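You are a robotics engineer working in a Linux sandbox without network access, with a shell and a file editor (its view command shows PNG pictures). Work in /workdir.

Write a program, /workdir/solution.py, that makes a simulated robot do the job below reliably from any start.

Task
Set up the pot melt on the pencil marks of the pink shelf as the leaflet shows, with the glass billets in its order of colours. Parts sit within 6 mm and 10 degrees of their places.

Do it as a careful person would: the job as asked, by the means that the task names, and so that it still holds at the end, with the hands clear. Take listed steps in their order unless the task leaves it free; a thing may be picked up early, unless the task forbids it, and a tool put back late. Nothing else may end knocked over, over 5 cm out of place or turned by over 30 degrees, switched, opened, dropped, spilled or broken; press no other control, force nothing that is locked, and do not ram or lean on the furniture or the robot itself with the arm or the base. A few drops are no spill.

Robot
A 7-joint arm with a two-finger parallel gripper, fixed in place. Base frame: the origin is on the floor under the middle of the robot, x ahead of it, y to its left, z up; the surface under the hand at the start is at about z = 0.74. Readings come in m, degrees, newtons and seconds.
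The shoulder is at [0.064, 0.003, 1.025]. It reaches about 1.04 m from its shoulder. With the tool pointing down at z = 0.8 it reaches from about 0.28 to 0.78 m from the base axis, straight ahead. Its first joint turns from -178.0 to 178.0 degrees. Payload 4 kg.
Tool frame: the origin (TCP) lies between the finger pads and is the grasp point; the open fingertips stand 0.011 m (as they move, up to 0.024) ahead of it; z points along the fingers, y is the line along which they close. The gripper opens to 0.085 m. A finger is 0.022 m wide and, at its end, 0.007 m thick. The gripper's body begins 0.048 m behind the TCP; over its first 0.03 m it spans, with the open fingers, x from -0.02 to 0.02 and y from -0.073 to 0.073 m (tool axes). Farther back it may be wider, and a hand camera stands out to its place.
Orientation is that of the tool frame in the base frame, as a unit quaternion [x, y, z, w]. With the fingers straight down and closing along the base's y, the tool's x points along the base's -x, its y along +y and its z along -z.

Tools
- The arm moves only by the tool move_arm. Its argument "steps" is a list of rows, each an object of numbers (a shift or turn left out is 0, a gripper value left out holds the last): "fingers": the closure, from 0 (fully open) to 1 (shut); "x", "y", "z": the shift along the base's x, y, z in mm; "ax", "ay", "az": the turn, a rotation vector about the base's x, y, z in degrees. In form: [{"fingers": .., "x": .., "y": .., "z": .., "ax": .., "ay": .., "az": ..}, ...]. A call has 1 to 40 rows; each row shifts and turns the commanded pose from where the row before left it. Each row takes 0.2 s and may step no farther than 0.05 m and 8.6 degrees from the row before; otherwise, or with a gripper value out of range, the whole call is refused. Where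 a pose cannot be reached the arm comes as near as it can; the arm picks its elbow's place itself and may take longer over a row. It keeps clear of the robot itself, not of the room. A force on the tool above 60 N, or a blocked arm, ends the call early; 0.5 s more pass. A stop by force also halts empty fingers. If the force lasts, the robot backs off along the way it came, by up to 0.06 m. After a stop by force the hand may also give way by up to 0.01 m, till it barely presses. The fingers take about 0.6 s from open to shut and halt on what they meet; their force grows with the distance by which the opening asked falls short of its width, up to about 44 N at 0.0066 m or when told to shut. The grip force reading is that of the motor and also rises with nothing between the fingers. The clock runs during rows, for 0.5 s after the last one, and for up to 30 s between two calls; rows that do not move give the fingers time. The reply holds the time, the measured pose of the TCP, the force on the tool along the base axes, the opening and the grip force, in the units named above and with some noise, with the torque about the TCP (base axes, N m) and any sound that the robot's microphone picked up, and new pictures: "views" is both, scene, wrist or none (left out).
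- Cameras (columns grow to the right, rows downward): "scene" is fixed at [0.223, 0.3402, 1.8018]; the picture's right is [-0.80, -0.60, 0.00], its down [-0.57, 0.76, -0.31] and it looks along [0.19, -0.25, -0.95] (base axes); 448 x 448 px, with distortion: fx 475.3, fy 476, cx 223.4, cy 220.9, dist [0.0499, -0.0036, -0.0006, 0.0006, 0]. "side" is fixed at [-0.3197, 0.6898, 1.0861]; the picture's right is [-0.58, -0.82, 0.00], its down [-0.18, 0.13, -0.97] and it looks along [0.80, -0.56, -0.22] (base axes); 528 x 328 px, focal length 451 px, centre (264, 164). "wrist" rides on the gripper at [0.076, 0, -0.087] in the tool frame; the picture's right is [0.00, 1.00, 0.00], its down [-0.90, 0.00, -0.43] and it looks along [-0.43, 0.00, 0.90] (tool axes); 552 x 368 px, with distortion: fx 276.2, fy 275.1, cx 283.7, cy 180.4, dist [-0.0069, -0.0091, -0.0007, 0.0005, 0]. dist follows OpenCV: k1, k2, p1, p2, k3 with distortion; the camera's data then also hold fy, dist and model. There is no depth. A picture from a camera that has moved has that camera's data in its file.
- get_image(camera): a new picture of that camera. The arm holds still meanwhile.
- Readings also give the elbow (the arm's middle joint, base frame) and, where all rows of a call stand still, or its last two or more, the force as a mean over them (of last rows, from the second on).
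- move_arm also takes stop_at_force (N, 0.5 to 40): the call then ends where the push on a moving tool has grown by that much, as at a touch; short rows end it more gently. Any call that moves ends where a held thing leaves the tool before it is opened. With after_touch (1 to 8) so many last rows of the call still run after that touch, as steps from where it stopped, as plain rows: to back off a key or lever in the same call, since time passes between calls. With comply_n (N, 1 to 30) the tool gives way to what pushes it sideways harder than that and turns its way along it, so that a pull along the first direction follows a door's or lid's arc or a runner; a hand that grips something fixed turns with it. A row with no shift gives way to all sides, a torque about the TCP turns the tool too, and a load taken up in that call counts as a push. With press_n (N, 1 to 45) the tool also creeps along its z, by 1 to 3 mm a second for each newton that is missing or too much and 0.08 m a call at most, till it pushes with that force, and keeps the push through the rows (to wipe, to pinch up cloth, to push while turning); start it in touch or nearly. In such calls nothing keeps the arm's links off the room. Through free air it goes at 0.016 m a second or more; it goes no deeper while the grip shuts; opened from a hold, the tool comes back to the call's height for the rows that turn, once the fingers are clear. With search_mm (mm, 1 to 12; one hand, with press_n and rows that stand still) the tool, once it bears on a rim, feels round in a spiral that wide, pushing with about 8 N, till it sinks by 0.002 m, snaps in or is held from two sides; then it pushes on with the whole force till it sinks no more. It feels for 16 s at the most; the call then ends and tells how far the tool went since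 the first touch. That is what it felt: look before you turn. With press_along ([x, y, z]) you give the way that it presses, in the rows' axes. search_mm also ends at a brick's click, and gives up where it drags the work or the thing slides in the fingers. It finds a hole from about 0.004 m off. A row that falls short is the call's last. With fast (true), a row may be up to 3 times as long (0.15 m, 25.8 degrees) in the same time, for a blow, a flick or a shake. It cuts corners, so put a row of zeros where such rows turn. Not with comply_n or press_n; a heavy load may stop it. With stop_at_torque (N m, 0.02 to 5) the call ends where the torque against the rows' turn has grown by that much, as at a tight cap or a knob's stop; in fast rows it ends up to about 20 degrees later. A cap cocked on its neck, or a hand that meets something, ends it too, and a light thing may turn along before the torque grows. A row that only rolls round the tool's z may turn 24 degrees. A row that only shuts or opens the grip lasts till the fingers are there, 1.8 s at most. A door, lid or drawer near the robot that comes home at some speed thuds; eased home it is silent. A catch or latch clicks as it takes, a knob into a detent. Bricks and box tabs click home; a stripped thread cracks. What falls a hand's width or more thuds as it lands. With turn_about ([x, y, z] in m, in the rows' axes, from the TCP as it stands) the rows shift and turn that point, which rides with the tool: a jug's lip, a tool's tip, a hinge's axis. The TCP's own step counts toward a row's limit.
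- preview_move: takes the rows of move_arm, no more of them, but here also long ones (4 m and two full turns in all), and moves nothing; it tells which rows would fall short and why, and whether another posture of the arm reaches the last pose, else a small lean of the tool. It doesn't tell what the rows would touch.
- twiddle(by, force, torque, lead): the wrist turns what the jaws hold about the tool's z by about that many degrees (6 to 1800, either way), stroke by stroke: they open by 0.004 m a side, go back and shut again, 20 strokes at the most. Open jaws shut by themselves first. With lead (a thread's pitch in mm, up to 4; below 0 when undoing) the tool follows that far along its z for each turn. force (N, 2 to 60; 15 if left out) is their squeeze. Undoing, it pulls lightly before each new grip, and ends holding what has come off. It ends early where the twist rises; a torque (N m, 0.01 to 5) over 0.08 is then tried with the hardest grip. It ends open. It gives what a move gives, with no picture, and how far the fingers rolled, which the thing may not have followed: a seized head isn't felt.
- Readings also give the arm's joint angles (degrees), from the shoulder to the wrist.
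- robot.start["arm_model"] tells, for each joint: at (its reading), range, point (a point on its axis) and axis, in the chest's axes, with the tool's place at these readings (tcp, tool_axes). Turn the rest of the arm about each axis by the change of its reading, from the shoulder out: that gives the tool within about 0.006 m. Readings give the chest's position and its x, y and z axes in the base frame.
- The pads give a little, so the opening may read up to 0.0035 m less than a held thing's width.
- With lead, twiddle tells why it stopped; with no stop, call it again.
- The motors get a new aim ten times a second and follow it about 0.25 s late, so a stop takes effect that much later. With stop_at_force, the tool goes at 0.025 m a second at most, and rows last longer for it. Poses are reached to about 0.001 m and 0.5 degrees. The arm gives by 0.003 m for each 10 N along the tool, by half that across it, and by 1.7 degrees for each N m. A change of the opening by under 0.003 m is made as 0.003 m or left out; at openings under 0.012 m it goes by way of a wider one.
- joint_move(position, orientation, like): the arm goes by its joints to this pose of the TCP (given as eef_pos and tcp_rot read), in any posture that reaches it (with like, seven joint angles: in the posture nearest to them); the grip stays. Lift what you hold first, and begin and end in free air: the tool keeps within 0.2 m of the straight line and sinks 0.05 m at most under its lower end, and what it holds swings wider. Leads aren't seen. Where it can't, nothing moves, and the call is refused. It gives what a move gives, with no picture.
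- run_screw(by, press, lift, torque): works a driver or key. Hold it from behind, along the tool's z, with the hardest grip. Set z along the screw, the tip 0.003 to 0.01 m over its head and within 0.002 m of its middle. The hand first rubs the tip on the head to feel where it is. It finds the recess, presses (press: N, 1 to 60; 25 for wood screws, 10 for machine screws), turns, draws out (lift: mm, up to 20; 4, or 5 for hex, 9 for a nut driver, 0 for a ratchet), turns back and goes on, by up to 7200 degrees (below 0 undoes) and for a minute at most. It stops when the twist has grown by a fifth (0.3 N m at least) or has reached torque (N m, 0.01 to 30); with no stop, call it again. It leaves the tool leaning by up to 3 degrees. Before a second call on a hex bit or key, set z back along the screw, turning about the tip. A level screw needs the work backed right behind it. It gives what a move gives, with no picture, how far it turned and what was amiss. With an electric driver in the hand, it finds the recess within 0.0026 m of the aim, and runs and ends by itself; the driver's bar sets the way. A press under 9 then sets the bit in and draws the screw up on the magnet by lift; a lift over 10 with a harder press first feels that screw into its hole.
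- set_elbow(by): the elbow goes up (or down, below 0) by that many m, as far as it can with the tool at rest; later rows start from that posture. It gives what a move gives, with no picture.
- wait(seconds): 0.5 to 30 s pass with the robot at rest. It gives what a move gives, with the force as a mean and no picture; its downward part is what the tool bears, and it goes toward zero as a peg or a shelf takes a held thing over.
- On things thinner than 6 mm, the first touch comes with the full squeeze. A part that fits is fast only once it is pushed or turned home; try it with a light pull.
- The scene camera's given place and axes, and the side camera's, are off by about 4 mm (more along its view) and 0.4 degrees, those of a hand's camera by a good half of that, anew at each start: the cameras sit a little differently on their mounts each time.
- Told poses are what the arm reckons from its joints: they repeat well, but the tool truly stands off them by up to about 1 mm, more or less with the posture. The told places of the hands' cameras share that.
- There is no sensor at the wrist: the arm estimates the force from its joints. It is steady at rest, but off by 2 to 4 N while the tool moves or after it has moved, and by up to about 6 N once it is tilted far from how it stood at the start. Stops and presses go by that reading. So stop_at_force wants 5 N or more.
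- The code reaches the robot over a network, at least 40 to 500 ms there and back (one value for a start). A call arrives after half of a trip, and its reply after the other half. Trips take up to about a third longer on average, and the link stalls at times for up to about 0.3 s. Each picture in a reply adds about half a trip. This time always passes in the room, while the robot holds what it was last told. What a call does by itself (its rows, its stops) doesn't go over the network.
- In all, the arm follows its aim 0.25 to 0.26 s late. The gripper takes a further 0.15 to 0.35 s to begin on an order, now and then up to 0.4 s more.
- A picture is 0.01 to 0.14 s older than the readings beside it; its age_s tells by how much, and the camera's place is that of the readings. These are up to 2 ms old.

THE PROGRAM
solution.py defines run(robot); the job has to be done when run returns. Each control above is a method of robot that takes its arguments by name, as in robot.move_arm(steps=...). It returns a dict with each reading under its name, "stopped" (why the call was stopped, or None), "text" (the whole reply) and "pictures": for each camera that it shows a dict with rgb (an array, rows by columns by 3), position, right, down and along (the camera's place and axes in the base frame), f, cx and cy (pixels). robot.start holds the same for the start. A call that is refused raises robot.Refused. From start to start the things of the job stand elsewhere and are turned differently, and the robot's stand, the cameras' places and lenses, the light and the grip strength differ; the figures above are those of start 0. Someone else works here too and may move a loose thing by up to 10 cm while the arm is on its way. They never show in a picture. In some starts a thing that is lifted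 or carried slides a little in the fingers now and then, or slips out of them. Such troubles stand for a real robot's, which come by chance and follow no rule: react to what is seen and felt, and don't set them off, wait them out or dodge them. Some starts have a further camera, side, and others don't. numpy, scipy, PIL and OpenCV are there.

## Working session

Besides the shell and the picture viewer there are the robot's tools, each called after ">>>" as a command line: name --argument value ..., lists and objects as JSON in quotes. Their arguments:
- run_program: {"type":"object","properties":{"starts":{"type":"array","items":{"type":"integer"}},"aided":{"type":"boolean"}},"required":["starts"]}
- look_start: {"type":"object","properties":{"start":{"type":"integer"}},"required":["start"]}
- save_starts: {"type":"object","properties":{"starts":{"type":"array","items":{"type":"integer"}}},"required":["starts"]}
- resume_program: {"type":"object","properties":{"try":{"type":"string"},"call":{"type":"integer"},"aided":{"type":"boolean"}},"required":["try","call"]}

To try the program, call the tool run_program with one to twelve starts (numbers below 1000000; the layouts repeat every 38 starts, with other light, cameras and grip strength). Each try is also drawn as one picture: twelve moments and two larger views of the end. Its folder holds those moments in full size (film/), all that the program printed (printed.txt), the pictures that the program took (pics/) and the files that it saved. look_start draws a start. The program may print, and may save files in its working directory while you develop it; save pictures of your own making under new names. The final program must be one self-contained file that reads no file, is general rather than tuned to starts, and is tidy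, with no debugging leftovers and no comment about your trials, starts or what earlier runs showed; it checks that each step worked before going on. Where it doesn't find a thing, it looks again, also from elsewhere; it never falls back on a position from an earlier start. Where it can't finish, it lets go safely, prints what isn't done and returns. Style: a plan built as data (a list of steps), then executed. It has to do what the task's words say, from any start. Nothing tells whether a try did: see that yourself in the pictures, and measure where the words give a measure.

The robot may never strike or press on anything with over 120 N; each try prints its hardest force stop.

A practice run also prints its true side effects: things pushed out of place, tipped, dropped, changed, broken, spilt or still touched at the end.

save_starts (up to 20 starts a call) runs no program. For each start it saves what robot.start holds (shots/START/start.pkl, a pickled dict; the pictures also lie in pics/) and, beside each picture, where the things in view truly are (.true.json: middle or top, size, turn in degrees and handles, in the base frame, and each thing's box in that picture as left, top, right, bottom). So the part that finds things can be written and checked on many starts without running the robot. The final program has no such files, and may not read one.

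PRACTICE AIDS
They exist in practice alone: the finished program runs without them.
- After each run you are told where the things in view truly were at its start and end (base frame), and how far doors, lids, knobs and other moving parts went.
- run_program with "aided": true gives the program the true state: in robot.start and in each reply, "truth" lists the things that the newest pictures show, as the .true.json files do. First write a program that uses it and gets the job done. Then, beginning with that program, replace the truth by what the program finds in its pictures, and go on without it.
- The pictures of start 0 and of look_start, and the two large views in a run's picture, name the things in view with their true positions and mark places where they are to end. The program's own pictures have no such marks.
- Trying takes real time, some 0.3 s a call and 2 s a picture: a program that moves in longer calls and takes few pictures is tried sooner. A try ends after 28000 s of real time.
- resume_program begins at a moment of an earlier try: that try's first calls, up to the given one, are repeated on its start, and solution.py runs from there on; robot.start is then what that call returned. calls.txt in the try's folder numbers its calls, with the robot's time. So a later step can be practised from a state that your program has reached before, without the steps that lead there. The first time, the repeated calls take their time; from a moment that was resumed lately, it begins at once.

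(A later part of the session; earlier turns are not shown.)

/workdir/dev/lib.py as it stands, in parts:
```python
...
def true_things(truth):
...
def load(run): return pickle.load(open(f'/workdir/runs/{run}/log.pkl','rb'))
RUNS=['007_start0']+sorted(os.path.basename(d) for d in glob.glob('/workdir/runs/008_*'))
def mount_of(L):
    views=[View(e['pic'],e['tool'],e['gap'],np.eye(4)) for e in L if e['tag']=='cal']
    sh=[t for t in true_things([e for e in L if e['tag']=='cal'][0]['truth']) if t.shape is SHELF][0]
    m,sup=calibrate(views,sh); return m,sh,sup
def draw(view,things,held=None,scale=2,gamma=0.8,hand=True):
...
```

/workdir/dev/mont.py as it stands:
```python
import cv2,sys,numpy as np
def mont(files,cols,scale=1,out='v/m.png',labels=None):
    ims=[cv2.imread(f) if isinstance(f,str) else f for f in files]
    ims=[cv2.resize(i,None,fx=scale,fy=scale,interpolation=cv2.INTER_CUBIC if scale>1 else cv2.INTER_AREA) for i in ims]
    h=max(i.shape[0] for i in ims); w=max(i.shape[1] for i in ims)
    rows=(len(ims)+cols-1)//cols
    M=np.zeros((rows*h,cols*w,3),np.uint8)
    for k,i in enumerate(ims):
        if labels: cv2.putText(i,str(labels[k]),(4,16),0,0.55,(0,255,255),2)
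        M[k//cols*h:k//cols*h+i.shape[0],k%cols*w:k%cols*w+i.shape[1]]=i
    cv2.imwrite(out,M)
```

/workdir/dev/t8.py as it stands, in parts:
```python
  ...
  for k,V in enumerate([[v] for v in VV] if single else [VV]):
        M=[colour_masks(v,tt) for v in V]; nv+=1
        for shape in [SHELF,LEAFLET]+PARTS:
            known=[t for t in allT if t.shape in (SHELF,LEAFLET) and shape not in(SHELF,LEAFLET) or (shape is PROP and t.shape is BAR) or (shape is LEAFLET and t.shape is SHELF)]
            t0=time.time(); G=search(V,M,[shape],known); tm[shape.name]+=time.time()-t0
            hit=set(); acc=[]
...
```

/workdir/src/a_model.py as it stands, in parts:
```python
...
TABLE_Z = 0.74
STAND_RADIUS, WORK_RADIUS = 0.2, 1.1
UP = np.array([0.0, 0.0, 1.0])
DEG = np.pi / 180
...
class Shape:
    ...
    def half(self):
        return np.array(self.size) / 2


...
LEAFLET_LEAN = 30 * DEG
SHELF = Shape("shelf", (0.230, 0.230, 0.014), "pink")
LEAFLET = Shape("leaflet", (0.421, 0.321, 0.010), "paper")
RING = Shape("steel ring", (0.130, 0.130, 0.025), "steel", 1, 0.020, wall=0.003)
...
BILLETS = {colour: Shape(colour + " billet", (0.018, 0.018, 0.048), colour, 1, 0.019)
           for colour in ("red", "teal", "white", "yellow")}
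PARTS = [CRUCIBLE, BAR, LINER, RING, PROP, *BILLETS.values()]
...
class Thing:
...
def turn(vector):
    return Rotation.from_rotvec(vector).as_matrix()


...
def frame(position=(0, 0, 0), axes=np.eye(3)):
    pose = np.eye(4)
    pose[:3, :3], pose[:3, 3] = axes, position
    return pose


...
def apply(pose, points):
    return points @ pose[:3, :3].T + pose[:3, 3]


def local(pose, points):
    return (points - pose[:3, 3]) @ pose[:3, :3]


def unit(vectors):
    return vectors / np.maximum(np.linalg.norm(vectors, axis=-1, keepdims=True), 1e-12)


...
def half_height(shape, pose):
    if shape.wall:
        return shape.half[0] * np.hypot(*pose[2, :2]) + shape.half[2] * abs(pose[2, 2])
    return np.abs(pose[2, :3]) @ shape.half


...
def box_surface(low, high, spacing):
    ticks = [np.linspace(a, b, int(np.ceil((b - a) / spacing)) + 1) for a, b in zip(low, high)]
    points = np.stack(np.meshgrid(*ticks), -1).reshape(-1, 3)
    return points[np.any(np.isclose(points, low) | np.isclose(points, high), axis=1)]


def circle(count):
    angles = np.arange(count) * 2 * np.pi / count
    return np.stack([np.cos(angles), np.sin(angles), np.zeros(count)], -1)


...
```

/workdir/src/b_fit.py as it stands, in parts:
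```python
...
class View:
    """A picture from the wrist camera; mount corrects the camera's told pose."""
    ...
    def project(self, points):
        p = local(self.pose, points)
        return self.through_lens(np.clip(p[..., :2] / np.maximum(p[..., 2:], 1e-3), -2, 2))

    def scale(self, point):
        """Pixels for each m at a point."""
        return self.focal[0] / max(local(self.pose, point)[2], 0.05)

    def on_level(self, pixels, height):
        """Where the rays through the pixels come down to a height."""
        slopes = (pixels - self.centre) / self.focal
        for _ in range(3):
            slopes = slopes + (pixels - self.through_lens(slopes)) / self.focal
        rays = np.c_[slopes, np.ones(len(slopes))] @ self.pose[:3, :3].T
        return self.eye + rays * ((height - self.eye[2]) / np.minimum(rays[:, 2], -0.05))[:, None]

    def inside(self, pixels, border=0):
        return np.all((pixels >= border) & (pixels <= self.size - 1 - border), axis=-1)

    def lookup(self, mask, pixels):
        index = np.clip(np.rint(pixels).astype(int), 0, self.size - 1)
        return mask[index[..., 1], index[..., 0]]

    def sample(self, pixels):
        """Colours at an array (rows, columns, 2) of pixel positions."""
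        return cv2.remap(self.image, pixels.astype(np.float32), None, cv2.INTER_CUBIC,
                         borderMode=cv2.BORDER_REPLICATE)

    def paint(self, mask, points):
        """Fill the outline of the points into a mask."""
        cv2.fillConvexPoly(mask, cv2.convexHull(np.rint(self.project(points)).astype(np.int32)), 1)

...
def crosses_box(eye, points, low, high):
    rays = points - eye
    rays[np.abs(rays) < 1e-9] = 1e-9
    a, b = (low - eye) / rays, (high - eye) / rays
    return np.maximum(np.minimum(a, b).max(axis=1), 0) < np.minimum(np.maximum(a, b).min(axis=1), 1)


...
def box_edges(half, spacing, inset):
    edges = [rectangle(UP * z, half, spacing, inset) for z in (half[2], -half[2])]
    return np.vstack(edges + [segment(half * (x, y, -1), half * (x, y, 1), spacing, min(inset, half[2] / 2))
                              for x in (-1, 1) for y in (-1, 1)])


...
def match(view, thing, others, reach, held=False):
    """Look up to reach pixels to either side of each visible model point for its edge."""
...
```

```bash
cd /workdir && cat > src/b_find.py <<'EOF'
# ---------------------------------------------------------------- finding things by their colours

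def tints(view):
    """How reddish and how yellowish each pixel is."""
    log = np.log(cv2.GaussianBlur(view.image, (0, 0), 0.8) + 4)
    return log[..., :2] - log[..., 1:]


def table_tint(views):
    """The tint of the slate-grey table, which is the bluest of the large surfaces."""
    values = np.vstack([tints(view)[view.hand == 0] for view in views])
    warmth = values.sum(axis=1)
    return np.median(values[warmth < np.percentile(warmth, 35)], axis=0)


def colour_masks(view, table):
    red, yellow = np.moveaxis(tints(view) - table, -1, 0)
    level = np.log(view.image.mean(axis=2) + 4)
    lit = level > np.median(level[view.hand == 0]) - 0.9
    return {"table": (red + yellow < 0.055) & (red > -0.1),
            "teal": red < -0.2,
            "red": (red > 0.35) & (yellow < 0.38 * red),
            "clay": (red > 0.3) & (yellow > 0.38 * red) & (yellow < 1.3 * red),
            "yellow": (yellow > 0.55) & (yellow > 2.5 * red),
            "tan": (red > 0.06) & (yellow > np.maximum(0.17, 1.15 * red)) & (yellow < 0.48),
            "pink": (red > 0.09) & (red < 0.25) & (yellow < red),
            "white": (red > -0.01) & (red < 0.09) & (red + yellow > 0.055) & (yellow < 0.17) & lit,
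            "rim": cv2.morphologyEx(level, cv2.MORPH_TOPHAT, np.ones((9, 9), np.uint8)) > 0.08}


def reach_of(mask):
    """For each pixel, how far it lies outside the mask."""
    return cv2.distanceTransform((~mask).astype(np.uint8), cv2.DIST_L2, 3)


@lru_cache(None)
def pieces(shape):
    """Convex pieces that make up a shape; of the shelf only the sides, as things may be on its top."""
    corners = box_surface(-shape.half, shape.half, 1.0)
    if shape is SHELF:
        return [corners[corners[:, axis] * side > 0] for axis in (0, 1) for side in (1, -1)]
    if shape is LEAFLET:   # with its foot
        foot = np.array([(x, -0.06, -0.17) for x in (-0.21, 0.21)])
        return [np.vstack([box_surface(-shape.half, shape.half, 0.05), foot])]
    if shape.wall:
        wall = np.stack([circle(24) * (shape.half[0] - inward) + UP * z * shape.half[2]
                         for inward in (0, shape.wall) for z in (1, -1)], 1)
        return [np.vstack([wall[k - 1], wall[k]]) for k in range(len(wall))]
    return [corners]


def covered(view, things):
    """The pixels that the hand or one of the things takes up."""
    mask = np.zeros_like(view.hand)
    for thing in things:
        for piece in pieces(thing.shape):
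            points = apply(thing.pose, piece)
            ahead = points[local(view.pose, points)[:, 2] > 0.02]
            if len(ahead):
                view.paint(mask, ahead)
    return (reach_of(mask > 0) < 3) | (view.hand > 0)


@lru_cache(None)
def attitudes(shape):
    """The ways in which a box rests on a flat top: for each side that it can lie on, its turns."""
    if shape.size[0] == shape.size[1] < shape.size[2]:
        return [[turn(UP * a * DEG) for a in range(0, 90, 15)],
                [turn(UP * a * DEG) @ turn((np.pi / 2, 0, 0)) for a in range(0, 180, 15)]]
    return [[turn(UP * a * DEG) for a in range(0, 180, 6)]]


@lru_cache(None)
def edge_points(shape):
    """Five points on each edge of a box."""
    return box_edges(np.ones(3), 0.39, 0.1)[:, :3] * shape.half


class Evidence:
    """The pixels of a shape's colour in a view that the hand and the known things do not account for."""

    def __init__(self, view, shape, known):
        self.view, self.shape, self.known = view, shape, known
        self.mask = view.masks["rim" if shape.wall else shape.colour] & ~known
        self.depth = reach_of(~self.mask)
        self.shortfall = np.maximum(reach_of(self.mask | known) - 1, 0)
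        ground = view.masks["table"] | view.masks["pink"] | known
        self.surplus = self.depth if shape.wall else np.maximum(np.maximum(self.depth - 3, reach_of(ground) - 8), 0)

    def misses(self, axes, centres, slack):
        """For each centre, how far the shape's inside is off its colour and its outline off the
        patch's border: two arrays of 0 to 1, with NaN for points out of sight."""
        view, shape, middle = self.view, self.shape, centres.mean(axis=0)
        if shape.wall:
            rim, radius = circle(40), shape.half[0] - shape.wall / 2
            inner, *outer = (rim * (radius + d) + UP * shape.half[2] for d in (0, -0.007, 0.007))
            outer = np.vstack(outer)
        else:
            edges, eye, core = edge_points(shape), (view.eye - middle) @ axes, shape.half - 2e-4
            outer = edges[~crosses_box(eye, 2 * edges - eye, -core, core)]
            inner = np.vstack([outer, 0.7 * outer[::2]])
        for points, excess in ((inner, self.shortfall), (outer, self.surplus)):
            pixels = view.project(centres[:, None] + points @ axes.T)
            miss = np.minimum(view.lookup(excess, pixels) / (1.5 + slack * view.scale(middle)), 1)
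            yield np.where(view.lookup(self.known, pixels) | ~view.inside(pixels), np.nan, miss)

    def fill(self, pose):
        """1 if what is in sight of the shape at this pose is just a patch of its colour."""
        return 1 - sum(np.nansum(miss) / max(np.isfinite(miss).sum(), 1)
                       for miss in self.misses(pose[:3, :3], pose[None, :3, 3], 0.0))

    def best(self, turns, centres, slack):
        scores = np.array([1 - sum(np.nan_to_num(miss, nan=0.3).mean(axis=1)
                                   for miss in self.misses(axes, centres, slack)) for axes in turns])
        i, j = np.unravel_index(scores.argmax(), scores.shape)
        return scores[i, j], frame(centres[j], turns[i])

    def guesses(self, shelf):
        """Things of the shape that would account for a patch of the colour."""
        shape, grid = self.shape, np.array([(x, y, 0) for x in (0, -1, 1) for y in (0, -1, 1)])
        length = min(max(shape.size), 0.04 if shape.wall else 0.2)
        places = self.ring_places if shape.wall else self.board_places if shape is LEAFLET else self.box_places
        for turns, centres in places(shelf):
            score, pose = self.best(turns, centres, length / 12) if len(centres) else (0, None)
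            if score < 0.25:
                continue
            for size in () if shape is LEAFLET else (1, 1, 0.5, 0.5, 0.25, 0.25, 0.12):
                turns = [turn(UP * a * size * DEG) @ pose[:3, :3] for a in ((0,) if shape.wall else (0, -4, 4))]
                heading = turn(UP * np.arctan2(pose[1, 0], pose[0, 0]))
                steps = (grid * size * (0.0025 if shape.wall else shape.half / 8)) @ heading.T
                score, pose = self.best(turns, pose[:3, 3] + steps, size * length / 16)
            if score > 0.35:
                yield Thing(shape, pose)
                if shape is SHELF:   # its marks, unlike its outline, do not repeat at a quarter turn
                    yield Thing(shape, pose @ frame(axes=turn(UP * np.pi / 2)))

    def resting(self, pixels, height, shelf):
        """The points seen at the pixels that are so high above the table or the shelf."""
        points = self.view.on_level(pixels, TABLE_Z + height)
        if shelf:
            raised = self.view.on_level(pixels, TABLE_Z + SHELF.size[2] + height)
            on_shelf = np.abs(local(shelf.pose, raised)[:, :2]).max(axis=1) < SHELF.half[0]
            points[on_shelf] = raised[on_shelf]
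        reach = np.hypot(points[:, 0], points[:, 1])
        return points[(reach > STAND_RADIUS) & (reach < WORK_RADIUS)]

    def ring_places(self, shelf):
        """The middles of the circles that most of the pixels lie on."""
        shape, pixels, cell = self.shape, np.argwhere(self.mask)[:, ::-1], 0.005
        rim = self.view.on_level(pixels[::1 + len(pixels) // 6000], TABLE_Z + shape.size[2])
        middles = (rim[:, None, :2] + circle(72)[:, :2] * (shape.half[0] - shape.wall / 2)).reshape(-1, 2)
        ticks = np.arange(-WORK_RADIUS, WORK_RADIUS, cell)
        votes = np.histogram2d(*middles.T, [ticks - cell / 2] * 2)[0]
        votes = cv2.GaussianBlur(votes, (0, 0), 0.7) - cv2.GaussianBlur(votes, (0, 0), 3)
        for _ in range(4):
            i, j = np.unravel_index(votes.argmax(), votes.shape)
            votes[max(i - 6, 0):i + 7, max(j - 6, 0):j + 7] = 0
            middle = self.view.project(np.array([[ticks[i], ticks[j], TABLE_Z + shape.size[2]]]))
            yield [np.eye(3)], self.resting(middle, shape.size[2], shelf) - UP * shape.half[2]

    def box_places(self, shelf):
        """For each patch of about the right width, places well inside it."""
        count, labels = cv2.connectedComponents((self.depth > 2).astype(np.uint8))
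        for label in np.flatnonzero(np.bincount(labels.ravel())[1:] > 20) + 1:
            pixels = np.argwhere(labels == label)[:, ::-1]
            width = sorted(self.shape.size)[1] * self.view.scale(self.view.on_level(pixels, TABLE_Z).mean(axis=0))
            depth = self.view.lookup(self.depth, pixels) / width
            on_grid = np.all(pixels % max(int(width / 7), 2) == 0, axis=1)
            pixels = pixels[on_grid & (depth > min(0.6 * depth.max(), 0.4))]
            for turns in attitudes(self.shape) if 0.3 < depth.max() < 1.7 else ():
                height = half_height(self.shape, frame(axes=turns[0]))
                yield turns, self.resting(pixels[::1 + len(pixels) // 250], height, shelf)

    def board_places(self, _):
        """Places along each long straight border, taken as the leaflet's lower edge."""
        body = reach_of(self.depth > 4) <= 4
        border = (body & (self.depth < 1.5) & (reach_of(self.known) > 3)).astype(np.uint8)
        lines = cv2.HoughLinesP(border, 1, DEG / 2, 60, minLineLength=80, maxLineGap=40)
        for ends in [] if lines is None else lines.reshape(-1, 2, 2):
            a, b = self.view.on_level(ends, TABLE_Z + 0.005)
            along = unit(b - a) * np.sign(np.cross(a - self.view.eye, a - b)[2])
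            axes = np.stack([along, np.cross(UP, along), UP], 1) @ turn((np.pi / 2 - LEAFLET_LEAN, 0, 0))
            middle = (a + b) / 2 + axes @ (0, LEAFLET.half[1], -LEAFLET.half[2])
            if np.linalg.norm(b - a) < 0.5:
                yield [axes], middle + np.arange(-0.16, 0.16, 0.004)[:, None] * along


def merit(thing, evidence, others):
    """How well a thing bears out in all the views that should show it; above 0 is well."""
    total = 0.0
    for seen in evidence:
        found = match(seen.view, thing, others, 2)
        if found.share > 0.25:
            total += found.share * (found.support + seen.fill(thing.pose) - 1.4)
    return total


def search(views, shapes, things):
    """Further things of the shapes that the views may show, with their merits, best first."""
    shelf = next((t for t in things if t.shape is SHELF), None)
    known, found = [covered(view, things) for view in views], []
    for shape in shapes:
        evidence = [Evidence(view, shape, hidden) for view, hidden in zip(views, known)]
        for seen in evidence:
            for thing in seen.guesses(shelf):
                thing.pose, _ = fit([seen.view], thing, things, reach=4 if shape in PARTS else 8)
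                if len(views) > 1:
                    thing.pose, _ = fit(views, thing, things, reach=3)
                found.append((merit(thing, evidence, things), thing))
    return sorted(found, key=lambda entry: -entry[0])
EOF
sed -i 's/0.010), "paper")/0.010), "white")/' src/a_model.py
cd dev; sed -i 's/M=\[colour_masks(v,tt) for v in V\]; nv+=1/nv+=1\n        for v in V: v.masks=colour_masks(v,tt)/; s/search(V,M,\[shape\]/search(V,[shape]/' t8.py
export OMP_NUM_THREADS=1; python t8.py & python t8.py 1 > o1.txt; wait; cat o1.txt
```

```text
  missed white billet 007_start0 0 [0.   0.28 0.  ]
  missed red billet 008_start10 0 [0. 0. 0.]
shelf 9 t 0.09 min [0.3 0.2 0. ] med [0.57 0.9  0.  ] max [0.84 3.1  0.  ]
     bad []
leaflet 9 t 0.207 min [0.02 0.3  0.  ] med [0.21 1.5  0.  ] max [0.57 2.5  0.  ]
     bad [(0.11, 804.3, 93.0, '10', 0.0), (0.07, 362.0, 0.0, '10', 0.0), (0.07, 814.1, 93.0, '10', 0.0), (0.07, 800.2, 90.0, '21', 0.0), (0.05, 841.8, 85.0, '23', 0.0), (0.03, 763.0, 92.0, '3', 0.0)]
crucible 9 t 0.111 min [0.15 0.4  0.  ] med [0.7 1.3 0. ] max [1.02 1.8  1.  ]
     bad [(-1.16, 70.9, 87.0, '0', 0.0)]
bridge bar 18 t 0.558 min [-0.08  0.4   0.  ] med [0.71 1.25 0.  ] max [0.93 3.1  1.  ]
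     bad [(0.0, 479.6, 26.0, '10', 0.0), (0.0, 607.0, 22.0, '21', 0.0), (-0.08, 511.2, 77.0, '23', 0.0), (-0.09, 356.3, 34.0, '10', 0.0), (-0.11, 548.7, 0.0, '5', 0.0), (-0.13, 322.5, 0.0, '10', 0.0)]
fibre liner 9 t 0.204 min [0.2 0.2 1. ] med [0.42 1.   3.  ] max [0.54 2.6  5.  ]
     bad [(0.31, 542.3, 2.0, '10', 0.0), (0.1, 533.3, 2.0, '14', 0.0), (0.09, 472.4, 1.0, '23', 0.0), (0.07, 532.2, 4.0, '0', 0.0), (-0.08, 454.4, 5.0, '17', 0.0), (-0.08, 507.7, 3.0, '21', 0.0)]
steel ring 9 t 0.195 min [0.29 0.6  1.  ] med [0.58 1.   2.  ] max [0.91 4.   4.  ]
     bad [(0.14, 506.4, 4.0, '21', 0.0), (0.07, 536.7, 3.0, '10', 0.0), (-0.05, 446.8, 4.0, '17', 0.0), (-0.13, 530.0, 1.0, '0', 0.0), (-0.21, 462.2, 2.0, '23', 0.0), (-0.22, 526.3, 1.0, '14', 0.0)]
prop 36 t 0.41 min [-0.05  0.3   0.  ] med [0.5  1.05 1.  ] max [ 1.01  4.3  14.  ]
     bad [(0.0, 319.9, 5.0, '23', 0.0), (-0.06, 250.0, 29.0, '10', 0.0), (-0.09, 542.6, 90.0, '0', 0.0), (-0.12, 404.1, 41.0, '3', 0.0), (-0.14, 382.2, 35.0, '17', 0.0), (-0.14, 284.8, 92.0, '2', 0.0)]
red billet 8 t 0.081 min [0.34 0.6  0.  ] med [0.56 1.3  4.  ] max [ 0.94  4.4  12.  ]
     bad []
teal billet 9 t 0.093 min [0.42 0.1  1.  ] med [0.67 0.8  4.  ] max [ 1.01  2.   11.  ]
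     bad [(0.0, 1406.8, 96.0, '2', 0.0)]
white billet 8 t 0.509 min [0.32 0.7  2.  ] med [0.61 1.35 5.  ] max [ 0.98  2.5  13.  ]
     bad [(0.28, 460.4, 4.0, '3', 0.0), (0.21, 621.7, 90.0, '17', 0.0), (0.18, 457.4, 94.0, '21', 0.0), (0.15, 327.5, 5.0, '21', 0.0), (0.1, 151.4, 91.0, '0', 0.0), (0.1, 799.5, 95.0, '0', 0.0)]
yellow billet 9 t 0.112 min [0.05 0.3  1.  ] med [0.6 1.6 2. ] max [1.  4.4 6. ]
     bad []
  missed bridge bar 007_start0 0 [0.84]
  missed prop 007_start0 0 [1.]
  missed red billet 007_start0 1 [0.71]
  missed yellow billet 007_start0 2 [0.79]
  missed leaflet 008_start10 1 [0.71]
  missed red billet 008_start23 1 [1.]
  missed red billet 008_start23 2 [1.]
leaflet 13 t 0.034 min [0.  0.4 0. ] med [0.19 1.6  0.  ] max [0.28 6.8  0.  ]
     bad [(0.11, 804.3, 93.0, '10', 2.0), (0.07, 362.0, 0.0, '10', 1.0), (0.07, 814.2, 93.0, '10', 2.0), (0.07, 800.2, 90.0, '21', 2.0), (0.05, 841.5, 85.0, '23', 2.0), (0.03, 763.0, 92.0, '3', 2.0)]
bridge bar 34 t 0.148 min [0.18 0.1  0.  ] med [0.46 1.3  0.  ] max [0.55 3.8  1.  ]
     bad [(0.0, 479.6, 26.0, '10', 0.0), (0.0, 607.0, 21.0, '21', 0.0), (-0.02, 698.0, 32.0, '14', 1.0), (-0.04, 20.7, 0.0, '0', 0.0), (-0.06, 772.2, 25.0, '10', 1.0), (-0.09, 220.0, 61.0, '23', 1.0)]
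fibre liner 14 t 0.043 min [0.  0.4 1. ] med [0.3  1.15 3.5 ] max [0.54 2.6  5.  ]
     bad [(0.3, 542.3, 2.0, '10', 0.0), (0.24, 511.8, 4.0, '5', 1.0), (0.2, 506.8, 3.0, '21', 1.0), (0.2, 442.9, 1.0, '3', 1.0), (0.19, 449.4, 1.0, '3', 0.0), (0.14, 454.5, 5.0, '17', 0.0)]
steel ring 17 t 0.042 min [0.  0.3 1. ] med [0.34 1.1  2.  ] max [0.55 3.8  4.  ]
     bad [(0.15, 506.2, 4.0, '21', 2.0), (0.08, 536.6, 3.0, '10', 2.0), (0.07, 512.1, 2.0, '5', 2.0), (0.05, 499.3, 4.0, '2', 2.0), (0.0, 454.7, 4.0, '17', 1.0), (-0.01, 507.5, 4.0, '2', 1.0)]
prop 55 t 0.091 min [-0.02  0.2   0.  ] med [0.42 1.1  1.  ] max [0.58 4.3  9.  ]
     bad [(0.21, 20.6, 91.0, '0', 1.0), (0.2, 20.2, 90.0, '0', 0.0), (0.2, 20.3, 90.0, '21', 1.0), (0.01, 17.9, 96.0, '14', 1.0), (0.0, 18.4, 90.0, '0', 1.0), (-0.02, 14.8, 8.0, '0', 1.0)]
white billet 13 t 0.119 min [0.21 0.4  1.  ] med [0.43 1.5  5.  ] max [ 0.58  2.5  14.  ]
     bad [(0.32, 171.6, 1.0, '17', 1.0), (0.31, 228.1, 90.0, '3', 1.0), (0.28, 460.4, 4.0, '3', 1.0), (0.21, 621.7, 90.0, '17', 0.0), (0.18, 457.4, 94.0, '21', 0.0), (0.18, 456.4, 13.0, '23', 1.0)]
yellow billet 18 t 0.024 min [0.19 0.4  0.  ] med [0.38 1.35 3.  ] max [ 0.52  3.5  13.  ]
     bad [(0.27, 21.1, 90.0, '0', 2.0)]
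shelf 11 t 0.02 min [0.15 0.3  0.  ] med [0.53 1.1  0.  ] max [0.58 3.9  0.  ]
     bad []
crucible 17 t 0.028 min [0.22 0.5  0.  ] med [0.45 1.2  0.  ] max [0.52 3.9  1.  ]
     bad [(-0.56, 70.7, 87.0, '0', 1.0)]
red billet 10 t 0.018 min [0.27 0.5  0.  ] med [0.42 1.35 2.5 ] max [ 0.47  2.6  10.  ]
     bad [(0.38, 23.6, 90.0, '23', 1.0), (0.26, 24.7, 91.0, '0', 1.0), (0.24, 1.3, 18.0, '14', 1.0), (0.24, 1.6, 18.0, '23', 2.0)]
teal billet 15 t 0.021 min [0.06 0.1  0.  ] med [0.45 1.   3.  ] max [ 0.58  3.5  13.  ]
     bad [(0.0, 1406.8, 96.0, '2', 0.0)]
```

```bash
cd /workdir/dev && cat > t9.py <<'EOF'
from lib import *
ims=[]
for run,k in (('008_start17',1),('008_start3',1),('008_start17',0),('008_start21',2),('008_start23',1),('007_start0',1)):
    shape=BILLETS['white']
    L=load(run); m,sh,_=mount_of(L)
    e=[e for e in L if e['tag']=='survey2'][k]; v=View(e['pic'],e['tool'],e['gap'],m); v.masks=colour_masks(v,table_tint([v]))
    T=true_things(e['truth']); known=[sh]+[t for t in T if t.shape is LEAFLET]
    G=[g for g in search([v],[shape],known) if g[0]>0.05]; print([round(float(g[0]),2) for g in G])
    ims+=[draw(v,[g[1] for g in G[:6]],None,1.4)]
mont(ims,2,1,'../v/a.png')
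ims=[];crops=[]
for run in RUNS:
    L=load(run); m,sh,_=mount_of(L)
    es=[e for e in L if e['tag'] in ('survey2','leaflet')]
    if es[-1]['tag']!='leaflet': continue
    V=[View(e['pic'],e['tool'],e['gap'],m) for e in es]
    th=[t for t in true_things(es[1]['truth']) if t.shape is LEAFLET][0]
    th.pose,mm=fit(V,th,[],reach=8)
    def rect(v,x0,x1,y0,y1,res):
        X,Y=np.meshgrid(np.arange(x0,x1,res),np.arange(y1,y0,-res))
        return np.clip(v.sample(v.project(apply(th.pose,np.stack([X,Y,X*0+0.005],-1))))[...,::-1]*1.5,0,255).astype(np.uint8)
    if run=='008_start10': ims.append(rect(V[1],-.22,.22,-.17,.17,0.0004))
    crops.append(rect(V[-1],0.05,0.15,-.16,-0.06,0.00025))
mont(crops,4,1,'../v/b.png'); cv2.imwrite('../v/c.png',ims[0])
EOF
python t9.py
```

```text
[0.55, 0.31, 0.31]
[0.38, 0.31, 0.28, 0.19, 0.17, 0.11, 0.05]
[0.21, 0.12]
[0.07]
[0.2, 0.17, 0.1]
[]
```

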